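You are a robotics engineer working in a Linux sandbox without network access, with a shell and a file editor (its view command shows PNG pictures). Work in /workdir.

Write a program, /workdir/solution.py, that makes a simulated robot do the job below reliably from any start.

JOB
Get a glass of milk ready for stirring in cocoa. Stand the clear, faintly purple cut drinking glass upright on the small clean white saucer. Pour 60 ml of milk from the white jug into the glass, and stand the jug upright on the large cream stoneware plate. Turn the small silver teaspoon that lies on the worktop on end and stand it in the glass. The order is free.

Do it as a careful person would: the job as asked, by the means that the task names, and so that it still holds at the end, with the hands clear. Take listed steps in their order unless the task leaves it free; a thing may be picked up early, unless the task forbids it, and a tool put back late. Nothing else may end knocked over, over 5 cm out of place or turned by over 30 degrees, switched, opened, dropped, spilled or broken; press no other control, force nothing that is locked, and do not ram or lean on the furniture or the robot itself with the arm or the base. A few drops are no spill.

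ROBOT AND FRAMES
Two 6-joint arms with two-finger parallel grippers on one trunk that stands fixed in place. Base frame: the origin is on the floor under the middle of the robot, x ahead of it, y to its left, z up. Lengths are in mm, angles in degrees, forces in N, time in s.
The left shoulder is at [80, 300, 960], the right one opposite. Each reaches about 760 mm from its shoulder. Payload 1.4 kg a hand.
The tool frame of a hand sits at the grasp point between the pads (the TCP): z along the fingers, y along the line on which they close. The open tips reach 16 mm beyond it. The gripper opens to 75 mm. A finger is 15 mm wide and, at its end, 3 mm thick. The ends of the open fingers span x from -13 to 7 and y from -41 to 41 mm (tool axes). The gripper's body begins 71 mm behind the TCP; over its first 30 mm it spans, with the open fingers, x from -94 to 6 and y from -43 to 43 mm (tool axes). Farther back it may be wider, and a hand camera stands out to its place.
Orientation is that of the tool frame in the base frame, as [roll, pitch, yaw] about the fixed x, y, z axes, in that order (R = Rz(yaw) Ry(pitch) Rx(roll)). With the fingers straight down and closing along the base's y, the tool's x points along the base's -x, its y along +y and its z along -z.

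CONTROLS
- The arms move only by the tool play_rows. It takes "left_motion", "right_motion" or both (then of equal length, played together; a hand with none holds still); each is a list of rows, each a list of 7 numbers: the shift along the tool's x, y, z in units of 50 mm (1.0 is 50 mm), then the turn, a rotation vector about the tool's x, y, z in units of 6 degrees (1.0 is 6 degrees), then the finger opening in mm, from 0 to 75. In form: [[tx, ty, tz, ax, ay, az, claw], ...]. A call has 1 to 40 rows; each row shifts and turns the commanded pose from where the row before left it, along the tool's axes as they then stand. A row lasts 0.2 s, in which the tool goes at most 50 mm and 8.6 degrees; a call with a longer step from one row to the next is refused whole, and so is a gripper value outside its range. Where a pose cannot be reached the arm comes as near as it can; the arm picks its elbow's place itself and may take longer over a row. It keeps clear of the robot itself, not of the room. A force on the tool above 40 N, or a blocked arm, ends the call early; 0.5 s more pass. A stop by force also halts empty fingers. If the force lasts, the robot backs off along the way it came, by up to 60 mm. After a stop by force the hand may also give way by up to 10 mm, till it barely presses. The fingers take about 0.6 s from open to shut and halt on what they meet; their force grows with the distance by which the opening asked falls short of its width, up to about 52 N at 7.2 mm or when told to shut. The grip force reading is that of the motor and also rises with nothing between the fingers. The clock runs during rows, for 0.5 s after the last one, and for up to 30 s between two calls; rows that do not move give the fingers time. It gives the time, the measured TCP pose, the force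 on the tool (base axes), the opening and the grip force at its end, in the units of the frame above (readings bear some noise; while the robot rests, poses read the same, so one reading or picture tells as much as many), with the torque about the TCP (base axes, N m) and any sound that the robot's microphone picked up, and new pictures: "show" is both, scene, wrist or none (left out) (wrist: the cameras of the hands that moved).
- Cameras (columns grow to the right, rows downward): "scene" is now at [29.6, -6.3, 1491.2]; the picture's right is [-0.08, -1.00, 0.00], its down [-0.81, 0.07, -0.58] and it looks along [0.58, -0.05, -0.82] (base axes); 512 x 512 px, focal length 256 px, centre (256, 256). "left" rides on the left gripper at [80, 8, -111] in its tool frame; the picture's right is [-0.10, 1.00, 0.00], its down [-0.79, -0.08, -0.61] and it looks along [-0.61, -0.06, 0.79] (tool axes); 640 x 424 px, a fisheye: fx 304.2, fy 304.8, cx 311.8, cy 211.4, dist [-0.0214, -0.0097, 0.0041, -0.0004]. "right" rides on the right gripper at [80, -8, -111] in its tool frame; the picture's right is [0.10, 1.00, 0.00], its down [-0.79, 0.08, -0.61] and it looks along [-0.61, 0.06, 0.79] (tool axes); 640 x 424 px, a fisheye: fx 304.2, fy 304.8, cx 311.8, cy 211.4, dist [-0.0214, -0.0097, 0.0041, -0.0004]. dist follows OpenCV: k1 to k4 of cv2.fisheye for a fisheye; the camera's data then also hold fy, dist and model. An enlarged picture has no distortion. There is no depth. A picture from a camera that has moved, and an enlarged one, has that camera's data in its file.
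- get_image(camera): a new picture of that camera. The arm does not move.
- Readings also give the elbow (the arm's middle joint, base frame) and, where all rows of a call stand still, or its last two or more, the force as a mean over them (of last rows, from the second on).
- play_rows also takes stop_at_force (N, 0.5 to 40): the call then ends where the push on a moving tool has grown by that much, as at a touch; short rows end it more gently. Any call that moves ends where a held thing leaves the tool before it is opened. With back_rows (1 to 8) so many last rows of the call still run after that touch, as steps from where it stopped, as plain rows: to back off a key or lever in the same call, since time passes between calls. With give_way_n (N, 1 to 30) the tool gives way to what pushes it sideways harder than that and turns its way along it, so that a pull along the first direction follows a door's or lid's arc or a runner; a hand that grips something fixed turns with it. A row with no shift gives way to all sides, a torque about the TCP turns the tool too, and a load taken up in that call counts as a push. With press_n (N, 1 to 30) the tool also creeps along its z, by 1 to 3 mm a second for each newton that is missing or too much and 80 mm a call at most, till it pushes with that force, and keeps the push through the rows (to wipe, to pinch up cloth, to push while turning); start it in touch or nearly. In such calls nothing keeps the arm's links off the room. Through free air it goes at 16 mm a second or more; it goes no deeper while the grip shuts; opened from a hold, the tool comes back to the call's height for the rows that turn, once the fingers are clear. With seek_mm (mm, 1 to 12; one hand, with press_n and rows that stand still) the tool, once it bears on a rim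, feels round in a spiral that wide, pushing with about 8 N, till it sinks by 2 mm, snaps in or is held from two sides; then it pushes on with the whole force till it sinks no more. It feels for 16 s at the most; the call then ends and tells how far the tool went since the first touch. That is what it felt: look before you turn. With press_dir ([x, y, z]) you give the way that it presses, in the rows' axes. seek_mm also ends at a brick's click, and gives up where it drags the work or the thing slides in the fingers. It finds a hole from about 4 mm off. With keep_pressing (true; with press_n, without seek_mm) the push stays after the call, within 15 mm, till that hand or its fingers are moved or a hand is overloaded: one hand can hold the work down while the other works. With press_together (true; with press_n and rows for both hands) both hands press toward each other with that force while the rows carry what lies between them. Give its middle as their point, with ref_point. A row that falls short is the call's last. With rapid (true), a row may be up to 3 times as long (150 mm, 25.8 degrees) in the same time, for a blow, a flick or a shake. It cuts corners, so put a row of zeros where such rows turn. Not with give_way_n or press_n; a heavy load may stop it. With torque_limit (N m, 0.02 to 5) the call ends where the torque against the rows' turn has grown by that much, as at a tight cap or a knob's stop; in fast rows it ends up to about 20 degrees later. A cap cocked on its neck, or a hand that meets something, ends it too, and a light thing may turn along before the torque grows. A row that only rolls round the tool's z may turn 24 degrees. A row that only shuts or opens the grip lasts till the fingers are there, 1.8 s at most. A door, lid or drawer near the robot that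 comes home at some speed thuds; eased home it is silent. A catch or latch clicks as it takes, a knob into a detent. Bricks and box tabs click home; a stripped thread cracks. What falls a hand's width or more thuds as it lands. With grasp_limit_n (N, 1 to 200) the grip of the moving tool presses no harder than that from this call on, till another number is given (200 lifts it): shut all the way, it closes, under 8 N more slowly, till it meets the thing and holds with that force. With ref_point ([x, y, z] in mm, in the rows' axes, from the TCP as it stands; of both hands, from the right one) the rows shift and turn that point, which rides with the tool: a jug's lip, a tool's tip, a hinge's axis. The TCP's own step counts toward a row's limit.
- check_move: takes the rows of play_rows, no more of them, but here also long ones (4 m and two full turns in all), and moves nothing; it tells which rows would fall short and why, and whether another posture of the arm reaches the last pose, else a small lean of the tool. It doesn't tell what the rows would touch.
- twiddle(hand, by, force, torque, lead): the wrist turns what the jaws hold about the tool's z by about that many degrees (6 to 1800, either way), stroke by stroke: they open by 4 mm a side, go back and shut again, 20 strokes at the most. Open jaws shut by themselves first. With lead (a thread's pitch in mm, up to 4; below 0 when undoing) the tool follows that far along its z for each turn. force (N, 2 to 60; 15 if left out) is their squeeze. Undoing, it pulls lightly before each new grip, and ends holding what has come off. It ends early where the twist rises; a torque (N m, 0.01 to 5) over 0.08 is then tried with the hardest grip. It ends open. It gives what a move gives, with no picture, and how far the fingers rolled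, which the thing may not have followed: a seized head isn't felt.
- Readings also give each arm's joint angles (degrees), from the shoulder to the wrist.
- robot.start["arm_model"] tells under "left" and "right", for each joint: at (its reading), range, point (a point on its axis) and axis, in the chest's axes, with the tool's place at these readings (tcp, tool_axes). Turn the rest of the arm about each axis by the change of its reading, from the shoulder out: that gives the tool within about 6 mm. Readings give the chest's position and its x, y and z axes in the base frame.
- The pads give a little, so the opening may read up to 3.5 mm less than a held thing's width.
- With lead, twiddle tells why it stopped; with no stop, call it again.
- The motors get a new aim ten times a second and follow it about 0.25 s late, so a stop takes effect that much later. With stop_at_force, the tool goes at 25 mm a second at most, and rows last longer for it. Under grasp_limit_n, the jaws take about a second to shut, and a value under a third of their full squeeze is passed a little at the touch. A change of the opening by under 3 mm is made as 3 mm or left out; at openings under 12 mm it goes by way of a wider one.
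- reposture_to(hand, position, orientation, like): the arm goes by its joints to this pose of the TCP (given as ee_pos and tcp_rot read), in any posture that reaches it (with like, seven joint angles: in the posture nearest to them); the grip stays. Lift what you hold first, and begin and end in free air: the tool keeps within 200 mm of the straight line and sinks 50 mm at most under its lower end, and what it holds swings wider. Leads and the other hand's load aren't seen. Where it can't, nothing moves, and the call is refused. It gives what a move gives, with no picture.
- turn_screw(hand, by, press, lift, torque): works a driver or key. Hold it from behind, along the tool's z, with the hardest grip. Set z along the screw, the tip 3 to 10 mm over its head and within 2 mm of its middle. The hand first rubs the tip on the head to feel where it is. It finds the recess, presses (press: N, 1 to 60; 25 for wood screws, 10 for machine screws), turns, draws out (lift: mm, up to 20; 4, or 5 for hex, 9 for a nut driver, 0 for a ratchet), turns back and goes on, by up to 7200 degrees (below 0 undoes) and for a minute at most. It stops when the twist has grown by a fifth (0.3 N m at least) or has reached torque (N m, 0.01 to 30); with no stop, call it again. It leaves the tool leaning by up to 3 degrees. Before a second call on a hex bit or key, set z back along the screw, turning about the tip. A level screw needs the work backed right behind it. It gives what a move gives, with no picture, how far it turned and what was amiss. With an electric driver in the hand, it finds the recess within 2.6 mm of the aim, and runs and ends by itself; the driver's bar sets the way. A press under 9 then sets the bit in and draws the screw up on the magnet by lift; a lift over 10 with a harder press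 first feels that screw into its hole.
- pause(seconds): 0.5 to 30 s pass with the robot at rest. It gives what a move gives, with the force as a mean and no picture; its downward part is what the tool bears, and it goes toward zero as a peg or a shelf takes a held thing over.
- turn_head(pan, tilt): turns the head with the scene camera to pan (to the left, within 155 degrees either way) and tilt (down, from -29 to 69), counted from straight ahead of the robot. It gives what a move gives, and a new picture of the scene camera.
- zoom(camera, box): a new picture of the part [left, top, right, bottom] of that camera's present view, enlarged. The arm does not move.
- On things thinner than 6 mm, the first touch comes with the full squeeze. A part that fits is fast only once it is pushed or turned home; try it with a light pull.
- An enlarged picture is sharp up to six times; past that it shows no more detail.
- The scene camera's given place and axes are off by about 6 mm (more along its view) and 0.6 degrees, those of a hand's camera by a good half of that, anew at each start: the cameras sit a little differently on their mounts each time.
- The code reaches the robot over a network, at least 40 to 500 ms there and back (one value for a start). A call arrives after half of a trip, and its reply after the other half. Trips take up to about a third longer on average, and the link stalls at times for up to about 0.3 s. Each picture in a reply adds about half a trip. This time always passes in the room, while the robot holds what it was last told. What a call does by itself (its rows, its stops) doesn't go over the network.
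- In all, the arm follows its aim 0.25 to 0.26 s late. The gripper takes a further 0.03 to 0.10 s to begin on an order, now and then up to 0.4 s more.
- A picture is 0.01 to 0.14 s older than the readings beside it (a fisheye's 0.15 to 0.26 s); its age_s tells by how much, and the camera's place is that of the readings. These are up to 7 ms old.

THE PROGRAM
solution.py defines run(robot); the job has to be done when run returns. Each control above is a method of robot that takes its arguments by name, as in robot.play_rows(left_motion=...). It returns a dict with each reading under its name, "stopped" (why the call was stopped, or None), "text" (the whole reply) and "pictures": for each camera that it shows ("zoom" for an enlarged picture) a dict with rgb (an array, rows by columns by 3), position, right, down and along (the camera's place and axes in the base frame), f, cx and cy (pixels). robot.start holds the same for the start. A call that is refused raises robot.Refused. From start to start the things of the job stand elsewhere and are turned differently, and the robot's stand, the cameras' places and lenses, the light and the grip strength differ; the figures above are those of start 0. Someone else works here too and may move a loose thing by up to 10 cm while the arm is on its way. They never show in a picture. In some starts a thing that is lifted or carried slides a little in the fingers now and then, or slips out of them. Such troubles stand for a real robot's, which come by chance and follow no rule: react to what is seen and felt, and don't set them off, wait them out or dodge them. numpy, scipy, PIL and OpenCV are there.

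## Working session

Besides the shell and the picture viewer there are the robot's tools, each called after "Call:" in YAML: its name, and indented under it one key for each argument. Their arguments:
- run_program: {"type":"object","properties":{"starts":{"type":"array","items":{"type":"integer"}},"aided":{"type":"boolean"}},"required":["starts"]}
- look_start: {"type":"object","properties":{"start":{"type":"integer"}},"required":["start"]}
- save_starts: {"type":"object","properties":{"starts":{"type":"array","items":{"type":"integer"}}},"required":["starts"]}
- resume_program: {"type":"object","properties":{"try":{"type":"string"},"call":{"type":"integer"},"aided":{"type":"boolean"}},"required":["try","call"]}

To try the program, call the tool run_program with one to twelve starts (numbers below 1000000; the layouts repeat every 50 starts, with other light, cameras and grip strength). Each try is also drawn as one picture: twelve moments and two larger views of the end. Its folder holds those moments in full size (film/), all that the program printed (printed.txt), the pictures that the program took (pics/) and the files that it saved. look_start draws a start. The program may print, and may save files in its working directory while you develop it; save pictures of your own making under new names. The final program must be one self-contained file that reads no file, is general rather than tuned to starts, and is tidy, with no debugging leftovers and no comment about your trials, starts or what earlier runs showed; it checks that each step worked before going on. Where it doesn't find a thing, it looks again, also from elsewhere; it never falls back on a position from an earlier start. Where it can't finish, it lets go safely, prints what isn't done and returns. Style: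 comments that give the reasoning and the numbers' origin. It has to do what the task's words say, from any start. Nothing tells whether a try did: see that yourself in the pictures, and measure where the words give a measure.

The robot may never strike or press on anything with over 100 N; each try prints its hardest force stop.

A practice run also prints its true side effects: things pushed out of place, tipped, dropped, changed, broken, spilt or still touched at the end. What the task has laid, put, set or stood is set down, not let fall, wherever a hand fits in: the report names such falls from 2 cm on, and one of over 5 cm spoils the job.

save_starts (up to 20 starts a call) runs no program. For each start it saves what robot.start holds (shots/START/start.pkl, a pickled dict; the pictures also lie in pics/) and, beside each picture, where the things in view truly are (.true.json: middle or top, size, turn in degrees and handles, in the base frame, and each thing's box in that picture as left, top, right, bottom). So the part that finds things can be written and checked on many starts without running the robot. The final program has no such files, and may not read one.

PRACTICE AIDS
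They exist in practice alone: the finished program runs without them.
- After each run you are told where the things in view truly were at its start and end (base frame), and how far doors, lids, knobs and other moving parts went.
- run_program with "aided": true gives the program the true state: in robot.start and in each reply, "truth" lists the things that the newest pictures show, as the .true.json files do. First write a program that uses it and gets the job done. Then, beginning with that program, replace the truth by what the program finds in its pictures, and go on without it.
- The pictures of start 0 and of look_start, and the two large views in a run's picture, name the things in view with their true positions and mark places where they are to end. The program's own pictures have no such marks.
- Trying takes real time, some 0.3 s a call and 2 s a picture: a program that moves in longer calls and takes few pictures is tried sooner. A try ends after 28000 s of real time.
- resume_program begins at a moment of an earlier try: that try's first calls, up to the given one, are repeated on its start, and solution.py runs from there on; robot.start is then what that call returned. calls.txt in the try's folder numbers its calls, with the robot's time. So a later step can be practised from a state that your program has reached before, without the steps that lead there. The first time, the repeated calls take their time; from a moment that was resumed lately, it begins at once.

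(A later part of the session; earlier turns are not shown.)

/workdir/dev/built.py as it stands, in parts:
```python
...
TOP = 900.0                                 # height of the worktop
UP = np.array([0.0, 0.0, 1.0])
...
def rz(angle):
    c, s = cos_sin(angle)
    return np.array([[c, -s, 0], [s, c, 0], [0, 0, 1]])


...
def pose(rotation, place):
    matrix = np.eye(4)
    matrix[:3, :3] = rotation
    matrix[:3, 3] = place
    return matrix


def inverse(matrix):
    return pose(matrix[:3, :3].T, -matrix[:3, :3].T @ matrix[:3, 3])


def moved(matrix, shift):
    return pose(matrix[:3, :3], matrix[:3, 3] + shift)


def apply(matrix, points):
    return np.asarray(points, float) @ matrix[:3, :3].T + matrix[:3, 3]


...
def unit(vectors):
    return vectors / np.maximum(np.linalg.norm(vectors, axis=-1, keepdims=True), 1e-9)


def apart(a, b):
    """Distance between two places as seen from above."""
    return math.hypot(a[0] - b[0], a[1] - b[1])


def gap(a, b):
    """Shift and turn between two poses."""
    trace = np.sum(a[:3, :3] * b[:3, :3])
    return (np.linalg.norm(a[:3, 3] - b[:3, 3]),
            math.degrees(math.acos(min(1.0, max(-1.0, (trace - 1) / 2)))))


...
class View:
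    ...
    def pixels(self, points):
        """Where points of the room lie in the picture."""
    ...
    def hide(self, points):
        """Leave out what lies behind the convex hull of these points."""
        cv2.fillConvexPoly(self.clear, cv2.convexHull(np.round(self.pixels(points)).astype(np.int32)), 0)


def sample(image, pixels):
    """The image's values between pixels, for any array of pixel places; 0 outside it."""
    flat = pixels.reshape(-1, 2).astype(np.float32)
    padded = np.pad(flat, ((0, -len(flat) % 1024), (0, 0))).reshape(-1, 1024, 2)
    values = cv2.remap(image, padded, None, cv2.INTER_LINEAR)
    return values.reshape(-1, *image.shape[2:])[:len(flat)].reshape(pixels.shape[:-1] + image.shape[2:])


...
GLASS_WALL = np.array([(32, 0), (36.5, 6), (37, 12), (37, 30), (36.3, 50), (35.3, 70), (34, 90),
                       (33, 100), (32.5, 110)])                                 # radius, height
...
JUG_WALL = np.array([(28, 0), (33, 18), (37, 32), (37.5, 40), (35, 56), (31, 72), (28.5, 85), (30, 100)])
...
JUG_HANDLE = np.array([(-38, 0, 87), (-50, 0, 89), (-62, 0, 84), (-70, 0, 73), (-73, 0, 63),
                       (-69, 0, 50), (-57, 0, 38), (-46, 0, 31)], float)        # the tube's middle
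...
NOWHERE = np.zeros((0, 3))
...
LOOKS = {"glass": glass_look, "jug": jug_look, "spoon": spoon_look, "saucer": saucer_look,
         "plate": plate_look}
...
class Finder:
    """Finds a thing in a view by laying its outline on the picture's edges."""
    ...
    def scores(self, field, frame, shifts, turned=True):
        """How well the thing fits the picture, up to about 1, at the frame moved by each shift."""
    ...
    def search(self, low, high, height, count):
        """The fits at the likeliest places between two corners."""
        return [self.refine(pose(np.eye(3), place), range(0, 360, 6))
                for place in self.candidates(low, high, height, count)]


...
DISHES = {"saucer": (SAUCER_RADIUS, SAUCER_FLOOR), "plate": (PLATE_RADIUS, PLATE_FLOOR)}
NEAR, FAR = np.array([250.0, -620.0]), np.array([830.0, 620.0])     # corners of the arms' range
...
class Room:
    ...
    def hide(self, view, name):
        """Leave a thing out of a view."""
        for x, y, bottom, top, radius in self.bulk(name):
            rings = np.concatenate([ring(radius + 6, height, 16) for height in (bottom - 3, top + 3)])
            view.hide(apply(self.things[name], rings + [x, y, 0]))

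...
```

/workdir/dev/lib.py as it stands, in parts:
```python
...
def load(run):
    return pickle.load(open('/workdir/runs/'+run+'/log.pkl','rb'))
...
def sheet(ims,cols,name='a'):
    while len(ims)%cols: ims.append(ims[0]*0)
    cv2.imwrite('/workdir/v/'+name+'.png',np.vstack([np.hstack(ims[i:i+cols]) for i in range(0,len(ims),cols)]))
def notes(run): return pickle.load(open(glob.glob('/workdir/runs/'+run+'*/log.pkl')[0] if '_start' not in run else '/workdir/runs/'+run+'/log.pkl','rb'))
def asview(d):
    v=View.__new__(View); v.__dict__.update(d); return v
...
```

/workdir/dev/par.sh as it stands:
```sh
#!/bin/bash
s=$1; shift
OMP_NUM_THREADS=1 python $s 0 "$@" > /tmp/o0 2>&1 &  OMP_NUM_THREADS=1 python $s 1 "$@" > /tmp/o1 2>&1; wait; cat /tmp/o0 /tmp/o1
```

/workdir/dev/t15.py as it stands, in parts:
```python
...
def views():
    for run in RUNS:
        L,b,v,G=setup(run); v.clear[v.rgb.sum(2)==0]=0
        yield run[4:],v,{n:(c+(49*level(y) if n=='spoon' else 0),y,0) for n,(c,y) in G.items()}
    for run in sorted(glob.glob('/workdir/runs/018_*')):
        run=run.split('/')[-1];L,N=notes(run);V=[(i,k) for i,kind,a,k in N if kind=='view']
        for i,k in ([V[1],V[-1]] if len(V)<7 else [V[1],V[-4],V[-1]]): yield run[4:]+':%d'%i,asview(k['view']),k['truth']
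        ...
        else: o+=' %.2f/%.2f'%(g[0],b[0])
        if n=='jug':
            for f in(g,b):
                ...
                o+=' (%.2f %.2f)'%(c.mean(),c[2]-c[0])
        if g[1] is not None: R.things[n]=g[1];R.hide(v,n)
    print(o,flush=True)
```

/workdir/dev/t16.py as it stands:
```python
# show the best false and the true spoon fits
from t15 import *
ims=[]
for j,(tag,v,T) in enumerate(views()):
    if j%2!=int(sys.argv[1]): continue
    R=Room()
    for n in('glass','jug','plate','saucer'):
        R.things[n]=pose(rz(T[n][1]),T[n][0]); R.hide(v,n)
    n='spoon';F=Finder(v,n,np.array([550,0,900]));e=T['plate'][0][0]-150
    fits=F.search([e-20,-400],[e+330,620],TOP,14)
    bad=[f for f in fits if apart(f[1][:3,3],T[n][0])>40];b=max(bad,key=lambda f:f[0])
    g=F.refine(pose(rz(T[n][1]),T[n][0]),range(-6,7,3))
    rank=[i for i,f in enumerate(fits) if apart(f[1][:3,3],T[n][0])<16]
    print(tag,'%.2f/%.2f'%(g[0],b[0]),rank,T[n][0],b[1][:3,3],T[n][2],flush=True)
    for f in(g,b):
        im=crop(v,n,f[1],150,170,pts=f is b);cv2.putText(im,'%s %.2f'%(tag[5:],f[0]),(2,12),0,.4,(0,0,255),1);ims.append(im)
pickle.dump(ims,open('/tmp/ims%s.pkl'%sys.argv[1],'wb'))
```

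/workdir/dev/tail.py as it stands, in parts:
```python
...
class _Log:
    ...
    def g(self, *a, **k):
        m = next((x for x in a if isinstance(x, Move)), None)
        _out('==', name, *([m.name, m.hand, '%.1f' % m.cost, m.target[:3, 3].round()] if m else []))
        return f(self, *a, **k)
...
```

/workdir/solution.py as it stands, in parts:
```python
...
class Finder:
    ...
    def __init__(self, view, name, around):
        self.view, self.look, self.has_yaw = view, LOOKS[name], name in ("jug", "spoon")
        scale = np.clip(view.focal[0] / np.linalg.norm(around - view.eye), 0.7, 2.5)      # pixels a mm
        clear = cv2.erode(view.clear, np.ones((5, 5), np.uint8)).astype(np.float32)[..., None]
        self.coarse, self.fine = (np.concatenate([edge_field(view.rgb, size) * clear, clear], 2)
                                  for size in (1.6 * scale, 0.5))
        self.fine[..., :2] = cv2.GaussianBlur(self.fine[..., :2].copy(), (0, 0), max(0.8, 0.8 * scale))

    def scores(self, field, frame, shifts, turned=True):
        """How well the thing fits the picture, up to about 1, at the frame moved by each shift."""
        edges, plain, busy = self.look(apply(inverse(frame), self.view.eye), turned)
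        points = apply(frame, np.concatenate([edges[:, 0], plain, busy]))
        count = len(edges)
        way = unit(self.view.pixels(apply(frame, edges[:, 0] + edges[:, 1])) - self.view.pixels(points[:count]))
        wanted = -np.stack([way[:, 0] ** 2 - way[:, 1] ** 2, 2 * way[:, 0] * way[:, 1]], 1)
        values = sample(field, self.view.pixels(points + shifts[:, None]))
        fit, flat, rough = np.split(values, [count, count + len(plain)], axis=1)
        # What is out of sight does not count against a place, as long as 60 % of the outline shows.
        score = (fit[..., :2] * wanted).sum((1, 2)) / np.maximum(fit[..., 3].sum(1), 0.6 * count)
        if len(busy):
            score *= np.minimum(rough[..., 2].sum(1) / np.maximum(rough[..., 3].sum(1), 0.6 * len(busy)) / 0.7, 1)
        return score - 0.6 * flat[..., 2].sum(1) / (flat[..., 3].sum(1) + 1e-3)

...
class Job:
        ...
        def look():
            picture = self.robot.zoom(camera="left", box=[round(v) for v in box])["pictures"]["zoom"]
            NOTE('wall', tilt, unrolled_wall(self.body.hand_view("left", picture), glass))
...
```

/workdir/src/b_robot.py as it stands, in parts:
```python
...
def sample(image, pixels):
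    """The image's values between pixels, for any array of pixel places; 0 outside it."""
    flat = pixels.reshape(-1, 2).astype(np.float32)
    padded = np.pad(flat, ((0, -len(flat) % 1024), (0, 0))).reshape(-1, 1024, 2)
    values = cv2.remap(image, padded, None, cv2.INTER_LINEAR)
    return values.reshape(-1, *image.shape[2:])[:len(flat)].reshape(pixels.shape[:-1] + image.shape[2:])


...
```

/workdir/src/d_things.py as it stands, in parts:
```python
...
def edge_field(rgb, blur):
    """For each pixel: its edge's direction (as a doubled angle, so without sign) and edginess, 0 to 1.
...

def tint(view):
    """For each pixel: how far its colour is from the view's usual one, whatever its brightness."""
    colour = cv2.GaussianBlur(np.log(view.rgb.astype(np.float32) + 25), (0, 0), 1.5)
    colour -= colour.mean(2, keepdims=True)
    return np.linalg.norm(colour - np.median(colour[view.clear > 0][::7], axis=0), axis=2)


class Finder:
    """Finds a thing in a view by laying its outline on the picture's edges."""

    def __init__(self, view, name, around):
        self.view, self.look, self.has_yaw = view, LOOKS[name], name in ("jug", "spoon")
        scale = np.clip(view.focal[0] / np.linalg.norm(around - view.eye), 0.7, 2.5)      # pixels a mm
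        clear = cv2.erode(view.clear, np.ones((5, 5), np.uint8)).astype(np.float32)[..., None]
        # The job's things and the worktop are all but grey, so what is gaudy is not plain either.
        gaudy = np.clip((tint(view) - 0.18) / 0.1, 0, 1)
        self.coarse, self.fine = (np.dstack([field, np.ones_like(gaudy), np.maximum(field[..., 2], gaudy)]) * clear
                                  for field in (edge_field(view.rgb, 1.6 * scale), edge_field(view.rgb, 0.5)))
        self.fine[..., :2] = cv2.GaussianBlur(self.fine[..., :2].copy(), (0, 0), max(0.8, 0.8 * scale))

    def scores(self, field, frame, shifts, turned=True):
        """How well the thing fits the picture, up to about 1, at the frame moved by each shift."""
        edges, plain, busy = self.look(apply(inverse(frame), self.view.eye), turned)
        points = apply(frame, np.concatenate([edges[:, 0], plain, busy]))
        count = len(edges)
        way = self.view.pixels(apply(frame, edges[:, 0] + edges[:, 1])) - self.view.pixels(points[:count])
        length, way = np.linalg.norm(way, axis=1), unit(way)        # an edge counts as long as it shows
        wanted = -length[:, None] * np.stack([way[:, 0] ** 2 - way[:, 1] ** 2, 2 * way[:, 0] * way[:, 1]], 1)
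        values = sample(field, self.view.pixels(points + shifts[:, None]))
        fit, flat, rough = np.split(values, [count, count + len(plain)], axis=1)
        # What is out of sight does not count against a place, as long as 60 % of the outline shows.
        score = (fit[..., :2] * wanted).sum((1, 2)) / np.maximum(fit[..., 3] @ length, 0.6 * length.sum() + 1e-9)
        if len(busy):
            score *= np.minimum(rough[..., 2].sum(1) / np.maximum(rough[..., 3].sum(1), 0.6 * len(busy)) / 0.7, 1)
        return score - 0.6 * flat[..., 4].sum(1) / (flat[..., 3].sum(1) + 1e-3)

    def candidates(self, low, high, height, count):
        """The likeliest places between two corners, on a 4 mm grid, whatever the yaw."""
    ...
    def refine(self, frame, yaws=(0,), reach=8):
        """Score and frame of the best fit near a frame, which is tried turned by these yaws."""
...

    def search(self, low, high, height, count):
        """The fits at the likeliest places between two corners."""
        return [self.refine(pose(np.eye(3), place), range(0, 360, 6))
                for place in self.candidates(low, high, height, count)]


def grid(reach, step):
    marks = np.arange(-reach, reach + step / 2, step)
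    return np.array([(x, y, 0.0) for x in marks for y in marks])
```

View /workdir/v/a.png

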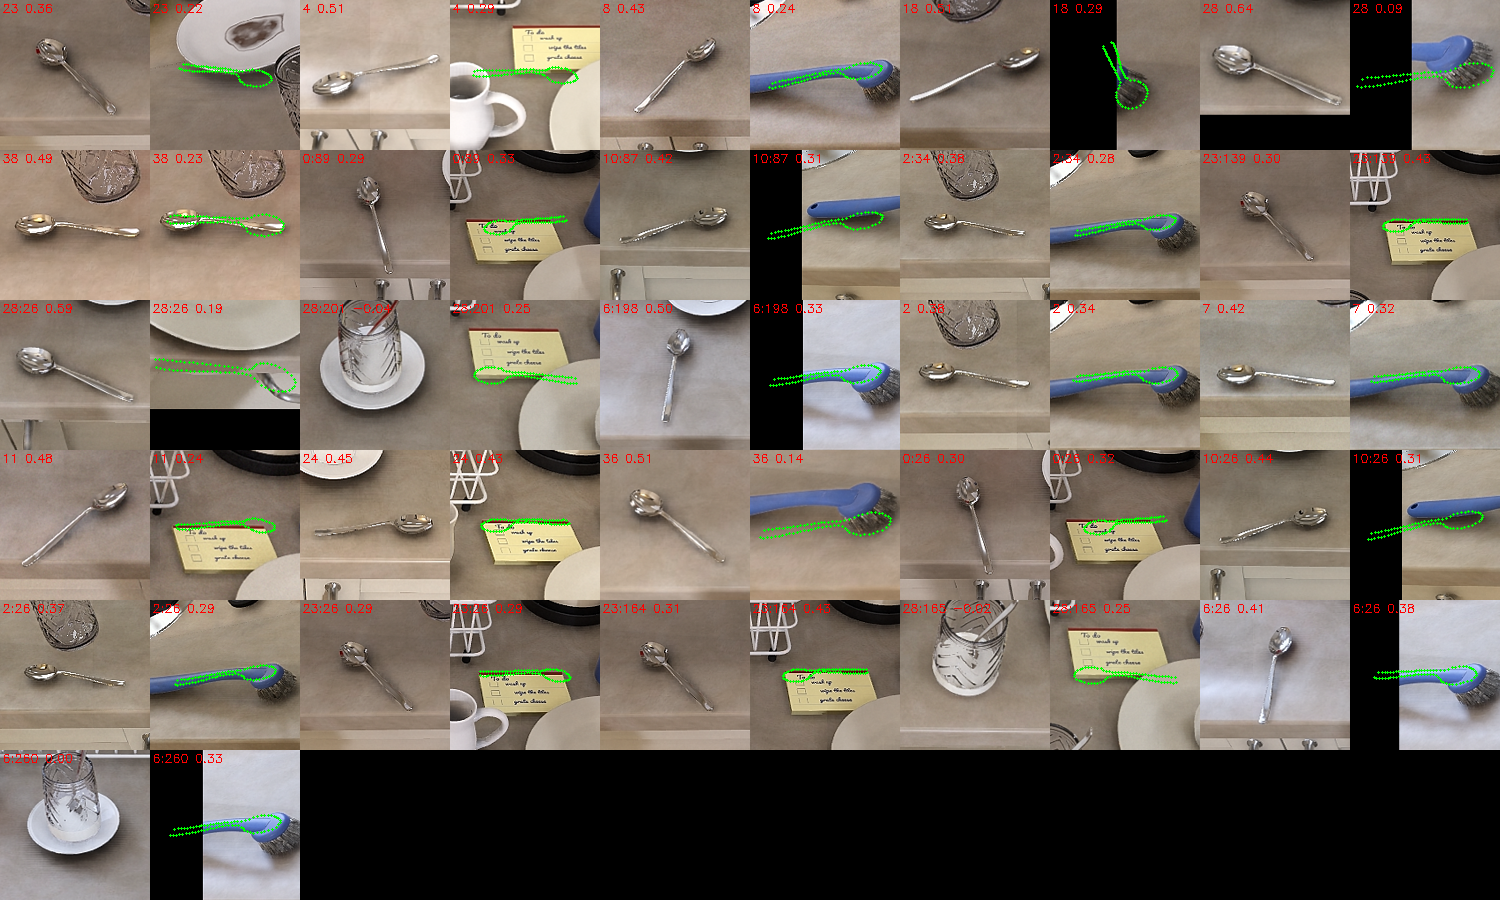

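```bash
cd /workdir/dev; cat > t17.py <<'E'
from t15 import *
out=[]
for j,(tag,v,T) in enumerate(views()):
    if j%2!=int(sys.argv[1]): continue
    R=Room(); col=cv2.GaussianBlur(np.log(v.rgb.astype(np.float32)+25),(0,0),1.5); col-=np.median(col[v.clear>0][::7],axis=0)
    for n in('glass','jug','plate','saucer','spoon'):
        if n not in DISHES:
            F=Finder(v,n,np.array([550,0,900]));e=T['plate'][0][0]-150
            fits=F.search(*((NEAR,FAR) if n!='spoon' else ([e-20,-400],[e+330,620])),TOP,30 if n=='spoon' else 6)
            for i,(s,f) in enumerate(fits):
                d=apart(f[:3,3],T[n][0])
                if 16<d<60: continue
                e,p,b=LOOKS[n](apply(inverse(f),v.eye),True)
                def cs(P):
                    px=v.pixels(apply(f,P));return sample(col,px)[sample(v.clear,px)>0]
                out.append((tag,n,d<16,i,s,cs(e[:,0]),cs(p),len(e),len(p),f))
        R.things[n]=pose(rz(T[n][1]),T[n][0]); R.hide(v,n)
pickle.dump(out,open('/tmp/f%s.pkl'%sys.argv[1],'wb'))
E
./par.sh t17.py; cat > t18.py <<'E'
from lib import *
O=pickle.load(open('/tmp/f0.pkl','rb'))+pickle.load(open('/tmp/f1.pkl','rb'))
hue=lambda c:np.linalg.norm(c-c.mean(1,keepdims=True),axis=1)
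for n,lim in(('spoon',.2),('jug',.25),('glass',.2)):
  for good in(1,0):
    A=np.array([(s,hue(e).mean(),hue(p).mean() if len(p) else 0,p.mean() if len(p) else 0,np.abs(p-np.median(p,0)).mean() if len(p) else 0,len(e)/ne,len(p)/np_) for tag,m,g,i,s,e,p,ne,np_,f in O if m==n and g==good and s>lim])
    print(n,good,len(A),'score hueE hueP lightP spreadP seenE seenP');print(np.percentile(A,[0,10,50,90,100],axis=0))
E
python t18.py
```

```text
spoon 1 30 score hueE hueP lightP spreadP seenE seenP
[[ 0.29  0.02  0.01 -0.08  0.03  1.    0.96]
 [ 0.3   0.02  0.01 -0.04  0.04  1.    1.  ]
 [ 0.42  0.04  0.02  0.05  0.07  1.    1.  ]
 [ 0.51  0.07  0.06  0.15  0.09  1.    1.  ]
 [ 0.63  0.09  0.08  0.15  0.11  1.    1.  ]]
spoon 0 60 score hueE hueP lightP spreadP seenE seenP
[[ 0.2   0.03  0.02 -0.21  0.09  0.53  0.43]
 [ 0.22  0.06  0.04 -0.12  0.11  0.61  0.53]
 [ 0.27  0.12  0.08  0.    0.18  1.    0.95]
 [ 0.33  0.34  0.15  0.11  0.28  1.    1.  ]
 [ 0.43  0.47  0.25  0.15  0.35  1.    1.  ]]
jug 1 40 score hueE hueP lightP spreadP seenE seenP
[[0.46 0.05 0.08 0.24 0.03 1.   1.  ]
 [0.53 0.07 0.08 0.3  0.04 1.   1.  ]
 [0.59 0.09 0.11 0.35 0.07 1.   1.  ]
 [0.64 0.1  0.13 0.41 0.08 1.   1.  ]
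 [0.65 0.1  0.14 0.45 0.09 1.   1.  ]]
jug 0 17 score hueE hueP lightP spreadP seenE seenP
[[ 0.25  0.04  0.   -0.82  0.    0.4   0.  ]
 [ 0.26  0.04  0.   -0.16  0.    0.48  0.  ]
 [ 0.29  0.07  0.    0.    0.    0.57  0.  ]
 [ 0.37  0.49  0.04  0.25  0.07  1.    1.  ]
 [ 0.37  0.8   1.04  0.25  0.07  1.    1.  ]]
glass 1 64 score hueE hueP lightP spreadP seenE seenP
[[ 0.36  0.02  0.01 -0.14  0.01  0.97  1.  ]
 [ 0.45  0.02  0.01 -0.11  0.02  1.    1.  ]
 [ 0.62  0.05  0.03  0.01  0.04  1.    1.  ]
 [ 0.7   0.09  0.1   0.19  0.09  1.    1.  ]
 [ 0.73  0.12  0.13  0.33  0.13  1.    1.  ]]
glass 0 11 score hueE hueP lightP spreadP seenE seenP
[[ 0.21  0.05  0.03 -0.4   0.01  0.74  0.46]
 [ 0.21  0.05  0.06 -0.11  0.01  0.74  0.46]
 [ 0.23  0.06  0.08 -0.05  0.1   1.    1.  ]
 [ 0.25  0.18  0.08  0.14  0.25  1.    1.  ]
 [ 0.28  0.41  0.19  0.14  0.27  1.    1.  ]]
```

```bash
cd /workdir; python - <<'E'
s=open('src/d_things.py').read()
a=s.index('def tint(view):'); b=s.index('class Finder:')
s=s[:a]+'''def relative_colours(view):
    """The logarithm of each pixel's colour over the view's usual one, which is the worktop's."""
    colours = cv2.GaussianBlur(np.log(view.rgb.astype(np.float32) + 25), (0, 0), 1.5)
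    return colours - np.median(colours[view.clear > 0][::7], axis=0)


def tint(colours):
    return np.linalg.norm(colours - colours.mean(-1, keepdims=True), axis=-1)


'''+s[b:]
a=s.index("        # The job's things and the worktop are all but grey"); b=s.index("        self.fine[..., :2] = ")
s=s[:a]+'''        self.coarse, self.fine = (np.concatenate([edge_field(view.rgb, size) * clear, clear], 2)
                                  for size in (1.6 * scale, 0.5))
'''+s[b:]
s=s.replace("return score - 0.6 * flat[..., 4].sum(1)","return score - 0.6 * flat[..., 2].sum(1)")
a=s.index('    def search(self'); b=s.index('def grid(')
s=s[:a]+'''    def doubt(self, frame, colours):
        """What speaks against a fit. The job's things are all but grey, and their plain parts all alike."""
        edges, plain, _ = self.look(apply(inverse(frame), self.view.eye), True)
        pixels = [self.view.pixels(apply(frame, points)) for points in (edges[:, 0], plain)]
        outline, flat = (sample(colours, each)[sample(self.view.clear, each) > 0] for each in pixels)
        if not len(outline) or not len(flat):
            return 1.0
        return (2 * max(0.0, tint(outline).mean() - 0.12) + 0.3 * (1 - len(outline) / len(edges))
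                + 2 * max(0.0, np.abs(flat - np.median(flat, axis=0)).mean() - 0.1))

    def search(self, low, high, height, count):
        """The fits at the likeliest places between two corners."""
        fits = [self.refine(pose(np.eye(3), place), range(0, 360, 6))
                for place in self.candidates(low, high, height, count)]
        colours = relative_colours(self.view)
        return [(score - self.doubt(frame, colours), frame) for score, frame in fits]


'''+s[b:]
open('src/d_things.py','w').write(s)
E
cd dev; sed -i 's/TOP,14 if n==.spoon. else 6/TOP,30 if n=="spoon" else 6/' t15.py; python - <<'E'
s=open('t15.py').read()
a=s.index("        if n=='jug':"); b=s.index("        if g[1] is not None: R")
open('t15.py','w').write(s[:a]+s[b:])
E
time ./par.sh t15.py
```

```text
start23      glass 0.62/0.08 jug 0.60/0.09 0.89/0.00 0.96/0.25 spoon 0.36/0.02
start4       glass 0.65/0.22 jug 0.63/0.19 0.90/-0.07 0.96/0.24 spoon 0.51/0.06
start8       glass 0.70/0.19 jug 0.65/0.18 0.87/0.00 0.93/0.14 spoon 0.43/0.04
start18      glass 0.66/0.16 jug 0.64/-0.03 0.88/0.10 0.94/0.22 spoon 0.51/0.17
start28      glass 0.58/0.16 jug 0.64/0.26 0.87/0.05 0.96/0.21 spoon 0.63/-0.05
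start38      glass 0.66/0.13 jug 0.64/0.19 0.93/0.00 0.95/0.21 spoon 0.49/0.18
start0:89    glass 0.67/0.09 jug 0.56/0.21 0.88/0.00 0.96/0.26 spoon 0.28/0.06
start10:87   glass 0.59/0.10 jug 0.56/0.24 0.83/0.00 0.95/0.26 spoon 0.42/0.16
start2:34    glass 0.69/0.23 jug 0.61/0.20 0.89/0.00 0.94/0.24 spoon 0.38/0.16
start23:139  glass 0.50/0.13 jug 0.56/0.18 0.86/0.00 0.95/0.23 spoon 0.30/0.23
start28:26   glass 0.63/0.18 jug 0.64/0.25 0.86/0.06 0.95/0.25 spoon 0.59/0.19
start28:201  glass 0.64/0.12 jug 0.48/0.24 0.82/0.04 0.85/0.24 spoon 0.00/0.22
start6:198   glass 0.50/0.15 jug 0.46/0.17 0.88/0.16 0.94/0.24 spoon 0.50/0.20
start2       glass 0.67/0.21 jug 0.64/0.20 0.90/0.00 0.95/0.11 spoon 0.39/0.18
start7       glass 0.61/0.16 jug 0.57/0.19 0.88/-0.22 0.92/0.21 spoon 0.42/0.22
start11      glass 0.53/0.10 jug 0.53/-0.01 0.88/0.00 0.94/0.23 spoon 0.48/0.09
start24      glass 0.70/0.11 jug 0.58/0.06 0.90/-0.13 0.94/0.27 spoon 0.45/0.19
start36      glass 0.64/0.15 jug 0.56/0.02 0.92/-0.25 0.95/0.25 spoon 0.51/0.00
start0:26    glass 0.61/0.13 jug 0.59/0.19 0.91/-0.17 0.96/0.27 spoon 0.29/0.07
start10:26   glass 0.69/0.15 jug 0.56/0.20 0.87/0.00 0.95/0.26 spoon 0.44/0.15
start2:26    glass 0.68/0.23 jug 0.61/0.20 0.89/0.00 0.94/0.24 spoon 0.37/0.16
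start23:26   glass 0.61/0.14 jug 0.59/0.18 0.91/-0.26 0.95/0.23 spoon 0.29/0.02
start23:164  glass 0.47/0.10 jug 0.55/0.23 0.86/0.00 0.77/0.24 spoon 0.31/0.22
start28:165  glass 0.51/-0.05 jug 0.47/0.25 0.83/0.10 0.95/0.24 spoon 0.00/0.18
start6:26    glass 0.68/0.11 jug 0.60/0.19 0.91/-0.24 0.94/0.24 spoon 0.41/0.21
start6:260   glass 0.45/0.11 jug 0.46/0.17 0.88/0.16 0.83/0.24 spoon 0.00/0.21
real	1m42.225s
user	3m20.115s
sys	0m2.002s
```

```bash
cd /workdir/dev; sed -i 's/TOP,14)/TOP,30)/' t16.py; ./par.sh t16.py | cut -c1-100 | awk 'NR%2';  python -c "
from lib import *
sheet((pickle.load(open('/tmp/ims0.pkl','rb'))+pickle.load(open('/tmp/ims1.pkl','rb')))[1::2],9)"
```

```text
start23 0.36/0.03 [2] [471.5  368.54 900.  ] [637.1 378.5 900. ] 0
start8 0.43/0.04 [2] [594.64 144.2  900.  ] [788.  584.3 900. ] 0
start28 0.64/-0.05 [1] [338.76 135.04 900.  ] [615.5 414.3 900. ] 0
start0:89 0.29/0.06 [12] [487.33 136.95 900.  ] [ 737.  -367.4  900. ] 1
start2:34 0.38/0.16 [0] [549.97 358.63 900.  ] [ 474.7 -148.7  900. ] 0
start28:26 0.59/0.15 [0] [338.76 135.04 900.  ] [ 268.3 -362.6  900. ] 0
start6:198 0.50/0.20 [1] [527.99 138.14 899.  ] [ 636.6 -164.   900. ] 5
start7 0.42/0.22 [3, 11] [519.42 387.88 900.  ] [ 738.  -210.3  900. ] 0
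start24 0.45/0.19 [4] [486.42 -92.88 900.  ] [694.7 306.6 900. ] 0
start0:26 0.30/0.08 [9] [487.33 136.95 900.  ] [ 736.7 -367.   900. ] 1
start2:26 0.37/0.16 [0] [549.97 358.63 900.  ] [ 474.4 -149.6  900. ] 0
start23:164 0.31/0.22 [3] [471.5  368.54 900.  ] [ 637.7 -217.   900. ] 0
start6:26 0.41/0.20 [1] [506. 234. 900.] [ 636.7 -163.7  900. ] 0
```

View /workdir/v/a.png

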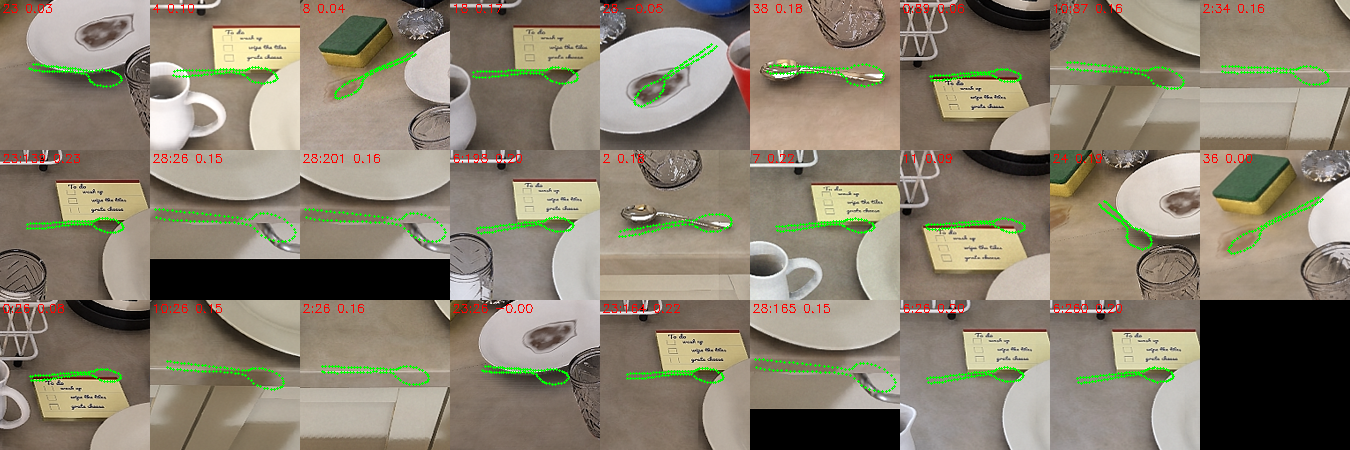

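```bash
cd /workdir; python - <<'E'
s=open('src/d_things.py').read()
s=s.replace('''        return (2 * max(0.0, tint(outline).mean() - 0.12) + 0.3 * (1 - len(outline) / len(edges))
                + 2 * max(0.0, np.abs(flat - np.median(flat, axis=0)).mean() - 0.1))
''','''        unseen = 1 - min(len(outline) / len(edges), len(flat) / len(plain))
        return 2 * max(0.0, tint(outline).mean() - 0.12) + 2 * max(0.0, flat.std(0).mean() - 0.13) + 0.3 * unseen
''')
open('src/d_things.py','w').write(s)
E
cd dev; sed -i 's/\[e-20,-400\]/[e+20,-400]/' t15.py t16.py;  time ./par.sh t15.py
```

```text
start23      glass 0.62/-0.04 jug 0.60/-0.04 0.89/0.00 0.96/0.25 spoon 0.36/-0.01
start4       glass 0.65/0.22 jug 0.63/0.19 0.90/-0.12 0.96/0.24 spoon 0.51/0.01
start8       glass 0.70/0.19 jug 0.65/0.18 0.87/0.00 0.93/0.02 spoon 0.43/0.04
start18      glass 0.66/0.16 jug 0.64/-0.02 0.88/0.09 0.94/0.14 spoon 0.51/0.09
start28      glass 0.58/0.16 jug 0.64/0.26 0.87/-0.06 0.96/0.21 spoon 0.62/-0.07
start38      glass 0.66/0.13 jug 0.64/0.19 0.93/0.00 0.95/0.21 spoon 0.49/0.07
start0:89    glass 0.67/-0.02 jug 0.56/0.21 0.85/0.00 0.96/0.26 spoon 0.29/-0.10
start10:87   glass 0.59/0.05 jug 0.56/0.24 0.80/0.00 0.95/0.26 spoon 0.42/0.00
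start2:34    glass 0.69/0.21 jug 0.61/0.20 0.89/0.00 0.94/0.24 spoon 0.38/0.03
start23:139  glass 0.50/0.05 jug 0.56/0.18 0.85/0.00 0.95/0.23 spoon 0.30/0.17
start28:26   glass 0.63/0.18 jug 0.64/0.25 0.86/-0.05 0.95/0.25 spoon 0.59/-0.14
start28:201  glass 0.64/0.08 jug 0.48/0.24 0.80/0.05 0.72/0.24 spoon 0.00/0.15
start6:198   glass 0.50/0.15 jug 0.46/0.17 0.85/0.16 0.94/0.24 spoon 0.50/0.13
start2       glass 0.67/0.20 jug 0.64/0.20 0.90/0.00 0.95/0.11 spoon 0.39/0.04
start7       glass 0.61/0.16 jug 0.57/0.19 0.88/-0.39 0.92/0.14 spoon 0.42/0.14
start11      glass 0.53/0.10 jug 0.53/-0.01 0.88/0.00 0.94/0.23 spoon 0.48/-0.12
start24      glass 0.70/0.11 jug 0.58/0.06 0.90/-0.20 0.94/0.27 spoon 0.45/0.18
start36      glass 0.64/0.15 jug 0.56/0.03 0.92/-0.35 0.95/0.25 spoon 0.51/0.05
start0:26    glass 0.61/0.13 jug 0.59/0.19 0.91/-0.24 0.96/0.27 spoon 0.30/-0.09
start10:26   glass 0.72/0.15 jug 0.56/0.20 0.87/0.00 0.95/0.26 spoon 0.44/0.01
start2:26    glass 0.68/0.22 jug 0.61/0.20 0.89/0.00 0.94/0.24 spoon 0.37/0.03
start23:26   glass 0.61/0.09 jug 0.59/0.18 0.91/-0.37 0.95/0.23 spoon 0.29/-0.01
start23:164  glass 0.47/0.09 jug 0.55/0.20 0.85/0.00 0.63/0.24 spoon 0.31/0.16
start28:165  glass 0.51/-0.10 jug 0.47/0.25 0.81/0.00 0.95/0.24 spoon 0.00/-0.02
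start6:26    glass 0.68/-0.01 jug 0.60/0.19 0.91/-0.39 0.94/0.24 spoon 0.41/0.16
start6:260   glass 0.45/0.10 jug 0.46/0.17 0.85/0.16 0.68/0.24 spoon 0.00/0.19
real	1m56.013s
user	3m44.976s
sys	0m2.468s
```

```bash
cd /workdir/dev; cat > t19.py <<'E'
# re-score saved confirm views
from lib import *
runs=[r.split('/')[-1] for p in sys.argv[2:] for r in sorted(glob.glob('/workdir/runs/%s*'%p))]
for j,run in enumerate(runs):
    if j%2!=int(sys.argv[1]): continue
    L,N=notes(run); o=[]
    for i,kind,a,k in N:
        if kind!='confirm': continue
        v=asview(k['view']);n=a[0];frame=k['was'];place=frame[:3,3]
        finder, yaws = Finder(v, n, place), range(-6, 7, 3)
        score, found = finder.refine(frame, yaws)
        rivals = [finder.refine(pose(frame[:3, :3], rival), yaws) for rival in finder.candidates(place - 110, place + 110, place[2], 4)]
        rival = max([fit for fit, other in rivals if gap(other, found)[0] > 16], default=0)
        t=k['truth'];off=apart(t[0],place) if t else -1
        o.append('%d:%s%s %.2f/%.2f%s'%(i,n[:2],'' if v.fisheye is not None and v.eye[2]>935 else 'H' if v.fisheye is None else 'W',score,rival,' MOVED%.0f'%off if off>10 else ''))
    print(run,' | '.join(o),flush=True)
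E
./par.sh t19.py 018
```

```text
018_start0 28:ju 0.25/0.19 | 30:ju 0.19/0.11 | 39:plH 0.87/0.00 | 50:gl 0.58/0.42 | 52:gl 0.52/0.27 | 74:glW 0.35/0.32 | 84:glW 0.35/0.35 | 94:glW 0.35/0.33
018_start2 
018_start28 28:ju 0.50/0.11 | 30:ju 0.41/0.13 | 40:plH 0.86/0.00 | 51:gl 0.53/0.22 | 53:gl 0.56/0.28 | 75:glW 0.37/0.34 | 77:ju 0.43/0.13 | 79:ju 0.37/0.13 | 86:glW 0.49/0.26 | 131:plH 0.87/0.00 | 144:sp 0.47/0.00 | 155:glH 0.35/0.21 | 167:gl 0.51/0.14 | 169:gl 0.47/0.20 | 178:saH 0.57/0.12 | 189:ju -0.31/0.11 MOVED405 | 196:ju -0.26/0.10 MOVED405 | 203:ju -0.27/0.10 MOVED405
018_start10 28:ju 0.49/0.19 | 30:ju 0.36/0.13 | 38:plH 0.87/0.00 | 49:gl 0.58/0.20 | 51:gl 0.55/0.29 | 72:glW 0.31/0.27 | 82:glW 0.32/0.27 | 90:glW 0.31/0.29
018_start23 28:ju 0.39/0.13 | 30:ju 0.36/0.16 | 39:plH 0.90/0.00 | 50:gl 0.57/0.27 | 52:gl 0.51/0.29 | 72:glW 0.31/0.27 | 74:ju 0.42/0.20 | 76:ju 0.30/0.17 | 85:glW 0.42/0.36 | 128:plH 0.91/0.00 | 141:gl 0.44/0.11 | 143:gl 0.41/0.19 | 149:saH 0.57/0.11
018_start6 28:ju 0.46/0.28 | 30:ju 0.41/0.25 | 39:plH 0.86/0.00 | 50:ju 0.35/0.10 | 52:ju 0.29/0.12 | 61:plH 0.89/0.00 | 72:gl 0.62/0.20 | 74:gl 0.55/0.30 | 96:glW 0.30/0.23 | 98:ju 0.22/0.17 | 100:ju 0.12/0.21 | 114:glW 0.31/0.22 | 116:ju 0.18/0.17 | 118:ju 0.23/0.19 | 128:glW 0.41/0.22 | 173:plH 0.90/0.00 | 186:sp 0.44/0.32 | 200:sp 0.46/0.09 | 220:sp 0.47/0.15 | 230:glH 0.49/0.12 | 242:gl 0.36/0.11 | 244:gl 0.45/0.16 | 251:saH 0.63/0.19
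```

```bash
cd /workdir/dev; cat > vc2.py <<'E'
# vc2.py run:call ... ; overlay coloured by edge agreement
from lib import *
ims=[]
for arg in sys.argv[1:]:
    run,c=arg.split(':');L,N=notes(run)
    for i,kind,a,k in N:
        if kind=='confirm' and i==int(c):
            v=asview(k['view']);n=a[0];F=Finder(v,n,k['was'][:3,3]);s,f=F.refine(k['was'],range(-6,7,3))
            im=v.rgb[...,::-1].copy();im[v.clear==0]=im[v.clear==0]*.7+(40,0,0)
            e,pl,bu=LOOKS[n](apply(inverse(f),v.eye),True);P=v.pixels(apply(f,e[:,0]));w=unit(v.pixels(apply(f,e[:,0]+e[:,1]))-P)
            ag=(sample(F.fine,P)[:,:2]*-np.stack([w[:,0]**2-w[:,1]**2,2*w[:,0]*w[:,1]],1)).sum(1)
            Q=v.pixels(apply(f,pl));fl=sample(F.fine,Q)[:,2]
            lo,hi=P.min(0),P.max(0);c0=(lo+hi)/2;sc=380/((hi-lo).max()*1.2)
            im=cv2.warpAffine(im,np.array([[sc,0,190-sc*c0[0]],[0,sc,190-sc*c0[1]]]),(380,380),flags=cv2.INTER_CUBIC)
            for p,g in zip((P-c0)*sc+190,ag): cv2.circle(im,tuple(np.round(p).astype(int).tolist()),1,(0,255,0) if g>.4 else (0,255,255) if g>.1 else (0,0,255),-1)
            for p,g in zip((Q-c0)*sc+190,fl): cv2.circle(im,tuple(np.round(p).astype(int).tolist()),2,(255,0,0) if g<.3 else (255,0,255),1)
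            cv2.putText(im,'%s %.2f pl %.2f'%(arg[4:],s,fl.mean()),(5,15),0,.5,(0,255,255),1);ims.append(im)
sheet(ims,4)
E
python vc2.py 018_start0:28 018_start0:30 018_start6:98 018_start6:100 018_start6:118 018_start23:76 018_start0:74 018_start10:72
```

```text
Traceback (most recent call last):
  File "/workdir/dev/vc2.py", line 12, in <module>
    Q=v.pixels(apply(f,pl));fl=sample(F.fine,Q)[:,2]
                               ~~~~~~^^^^^^^^^^
  File "/workdir/dev/built.py", line 236, in sample
    values = cv2.remap(image, padded, None, cv2.INTER_LINEAR)
cv2.error: OpenCV(4.12.0) /io/opencv/modules/imgproc/src/imgwarp.cpp:1703: error: (-215:Assertion failed) !_map1.empty() in function 'remap'
```

View /workdir/v/a.png

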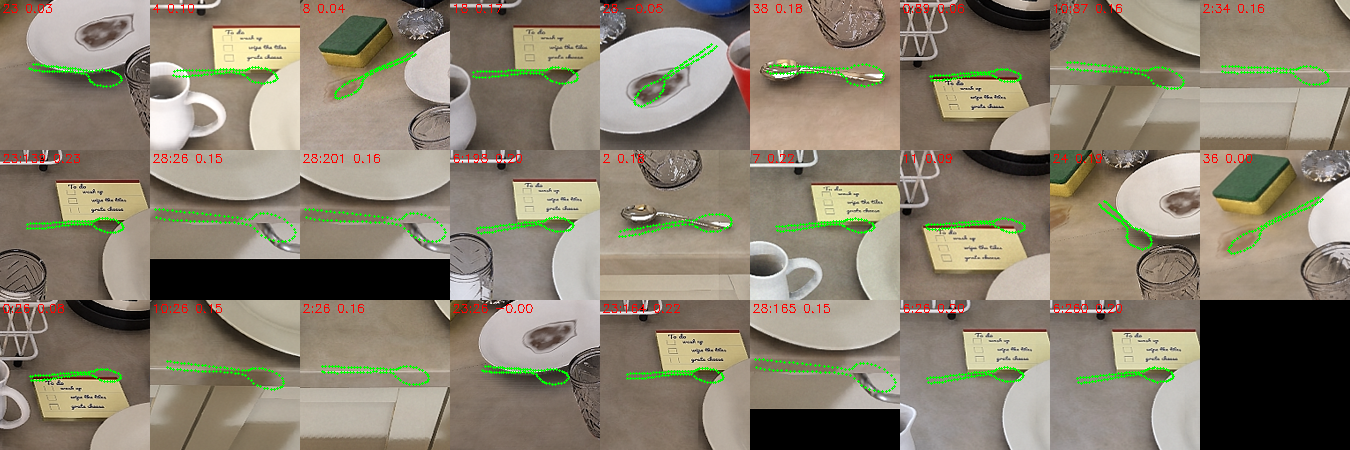

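```bash
cd /workdir; sed -i 's/((0, -len(flat) % 1024), (0, 0))/((0, 1024 - len(flat) % 1024), (0, 0))/' src/b_robot.py; cd dev; python vc2.py 018_start0:28 018_start0:30 018_start6:98 018_start6:100 018_start6:118 018_start23:76 018_start0:74 018_start10:72 2>&1 | grep -v Warn | head
```

```text
  cv2.putText(im,'%s %.2f pl %.2f'%(arg[4:],s,fl.mean()),(5,15),0,.5,(0,255,255),1);ims.append(im)
  ret = ret.dtype.type(ret / rcount)
```

View /workdir/v/a.png

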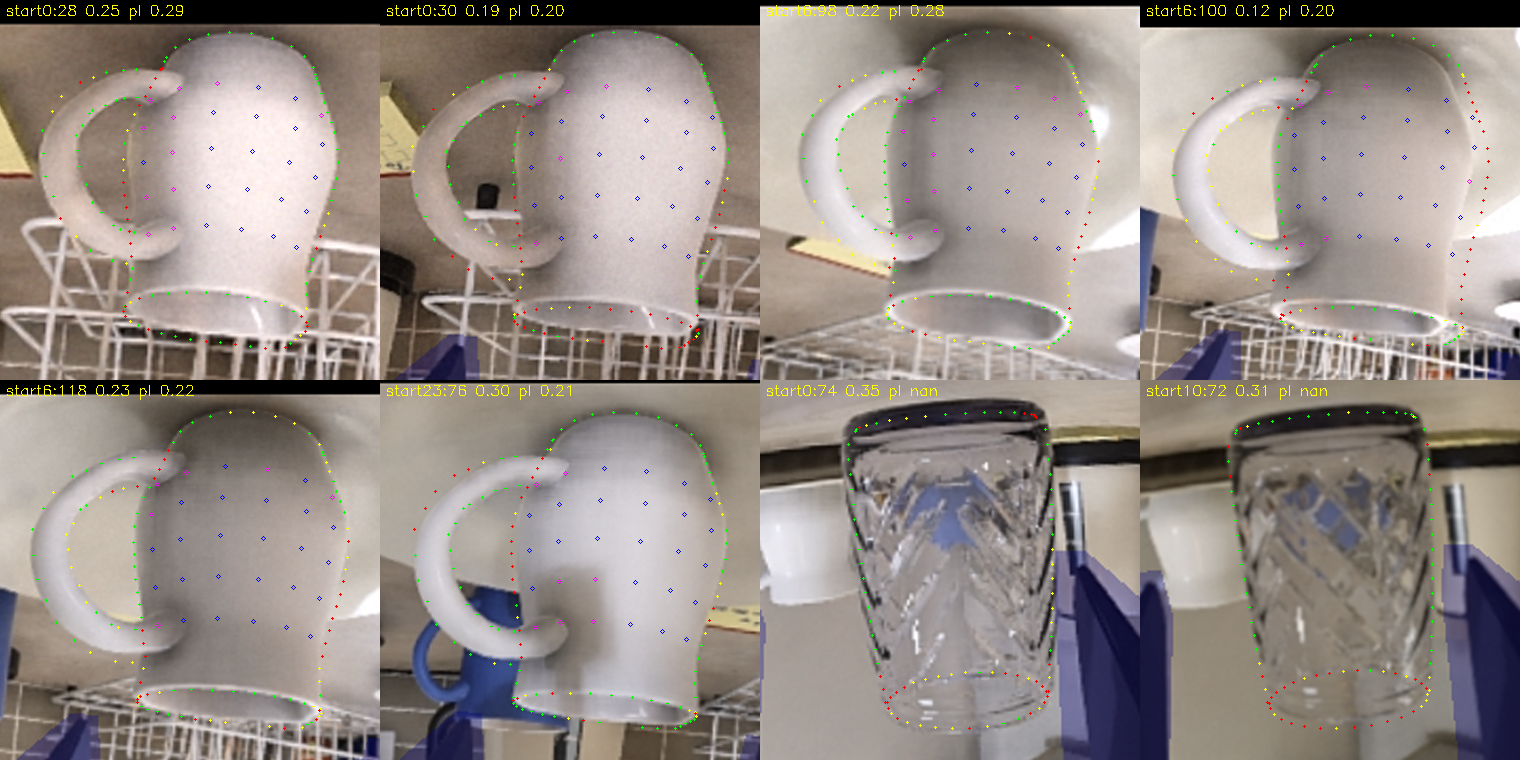

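```bash
cd /workdir/dev; cat > fit2.py <<'E'
from lib import *
n=('jug','glass')[int(sys.argv[1])]
V=[]
for run in sorted(glob.glob('/workdir/runs/018*')):
    L,N=notes(run.split('/')[-1])
    for i,kind,a,k in N:
        if kind=='confirm' and a[0]==n and k['truth'] and apart(k['truth'][0],k['was'][:3,3])<10:
            v=asview(k['view']);t=k['truth'];f=pose(rz(t[1]),t[0]);f[2,3]=k['was'][2,3]
            if v.fisheye is not None: V.append([Finder(v,n,t[0]),f,f.copy()])
print(len(V))
look=LOOKS[n]
def edge_only(eye,turned): return look(eye,turned)[0],NOWHERE,NOWHERE
for F,_,_ in V: F.look=edge_only
def poses():
    for r in V:
        F,f,t=r;ray=unit((f[:3,3]+[0,0,50]-F.view.eye));a=unit(np.cross(ray,UP));b=np.cross(a,ray)
        g=grid(3,.4);sh=g[:,:1]*a+g[:,1:2]*b
        best=max(((F.scores(F.fine,t@pose(rz(y),0),sh),y) for y in ((-4,-2,0,2,4) if n=='jug' else (0,))),key=lambda z:z[0].max())
        r[1]=moved(t@pose(rz(best[1]),0),sh[best[0].argmax()])
def total(): return np.mean([F.scores(F.fine,f,np.zeros((1,3)))[0] for F,f,_ in V])
S.JUG_WALL=S.JUG_WALL.astype(float)
if n=='jug':
    S.JUG_WALL=np.array([(np.interp(h,JUG_WALL[:,1],JUG_WALL[:,0]),h) for h in (0,9,18,30,38,46,58,72,85,100)])
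    P=[(S.JUG_WALL,(i,0)) for i in range(len(S.JUG_WALL))]+[(S.JUG_HANDLE,(i,j)) for i in range(8) for j in (0,2)]
else: P=[(S.GLASS_WALL,(i,0)) for i in range(len(S.GLASS_WALL))]
X=np.array([30,99,28.5,1,4.7,32,109,33,1.5])
ce=S.circle_edges
def ce2(r,h,c):
    for k in(0,2,5,7):
        if (r,h)==((30,99),0,(28.5,1),0,0,(32,109),0,(33,1.5))[k]: return ce(X[k],X[k+1],c)
S.circle_edges=ce2
P+=[(X,k) for k in((0,1,2,3) if n=='jug' else (5,6,7,8))]
for it in range(5):
    poses();print('%.3f'%total(),flush=True)
    for A,ix in P:
        x=A[ix];r=[]
        for d in(-1.2,-.6,-.25,0,.25,.6,1.2):
            A[ix]=x+d;r.append((total()-abs(d)*3e-4,d))
        A[ix]=x+max(r)[1]
print(S.JUG_WALL.T if n=='jug' else S.GLASS_WALL.T,'\n',S.JUG_HANDLE.T if n=='jug' else '','\n',X)
print(np.array([f[:3,3]-t[:3,3] for F,f,t in V]).T)
print(np.array([F.scores(F.fine,f,np.zeros((1,3)))[0] for F,f,_ in V]))
E
time ./par.sh fit2.py
```

```text
20
0.495
0.542
0.546
0.547
0.547
[[ 27.4   31.1   33.85  36.78  37.38  35.96  33.3   29.8   29.1   30.95]
 [  0.     9.    18.    30.    38.    46.    58.    72.    85.   100.  ]] 
 [[-39.2  -48.8  -62.6  -70.85 -72.4  -67.55 -57.25 -47.7 ]
 [  0.     0.     0.     0.     0.     0.     0.     0.  ]
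 [ 87.35  88.4   83.75  73.75  62.75  50.6   37.75  30.75]] 
 [ 27.6   99.    28.25   1.     4.7   32.   109.    33.     1.5 ]
[[-1.33 -1.38 -0.47 -1.05  0.29  1.04 -0.27 -0.54  0.02 -0.3   0.38  0.21 -0.22 -0.22 -0.44 -0.67 -0.71 -0.8  -0.59 -0.43]
 [-0.22 -2.93  0.42 -1.07 -1.13 -0.94  0.18  0.15  0.66 -0.07  0.64  0.22 -0.25 -0.4  -0.89 -1.01 -0.92 -0.91 -1.34 -1.13]
 [-2.69 -2.74 -1.26 -1.29 -1.27  0.19 -0.54 -1.3  -0.54 -0.55  0.9   0.55 -0.54 -0.91 -1.62 -2.38 -2.34 -2.75 -2.69 -2.38]]
[0.59 0.51 0.64 0.55 0.61 0.57 0.6  0.51 0.65 0.54 0.59 0.56 0.68 0.62 0.48 0.48 0.49 0.37 0.44 0.47]
29
0.508
0.519
0.521
0.523
0.523
[[ 31.05  36.25  36.5   37.5   36.3   35.55  34.    33.    33.  ]
 [  0.     6.    12.    30.    50.    70.    90.   100.   110.  ]] 
  
 [ 30.    99.    28.5    1.     4.7   29.35 109.    31.55   1.  ]
[[-1.17 -0.95  2.36  2.37  2.35  0.08 -0.49  1.7   1.16  1.42 -0.04 -0.28  2.19  2.19 -0.34 -0.26  1.07 -0.17  2.05  2.12  0.31 -0.18  0.35  0.71  0.6   0.66  0.3
   0.94  0.5 ]
 [ 1.48  3.07  1.88  1.87  1.89 -0.2   0.61  1.41  0.83  1.13  2.2   2.61  2.05  2.05  1.81  3.01 -1.08  0.61  2.2   2.12  1.79  3.02 -1.02 -1.05  0.82  0.75  0.55
   1.36  2.17]
 [-2.72 -2.77 -2.58 -2.98 -2.58  0.18 -1.31 -2.19 -2.18 -2.19 -0.18 -0.93 -1.39 -1.39 -0.92 -0.92  2.77 -0.56  0.99  0.2   0.55 -0.93  0.91  2.06  1.39  0.6   1.39
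   2.02  0.93]]
[0.66 0.59 0.32 0.36 0.36 0.69 0.64 0.46 0.48 0.48 0.66 0.61 0.37 0.5  0.66 0.55 0.62 0.6  0.4  0.49 0.58 0.52 0.69 0.63 0.43 0.42 0.47 0.42 0.49]
real	0m27.983s
user	0m44.408s
sys	0m1.356s
```

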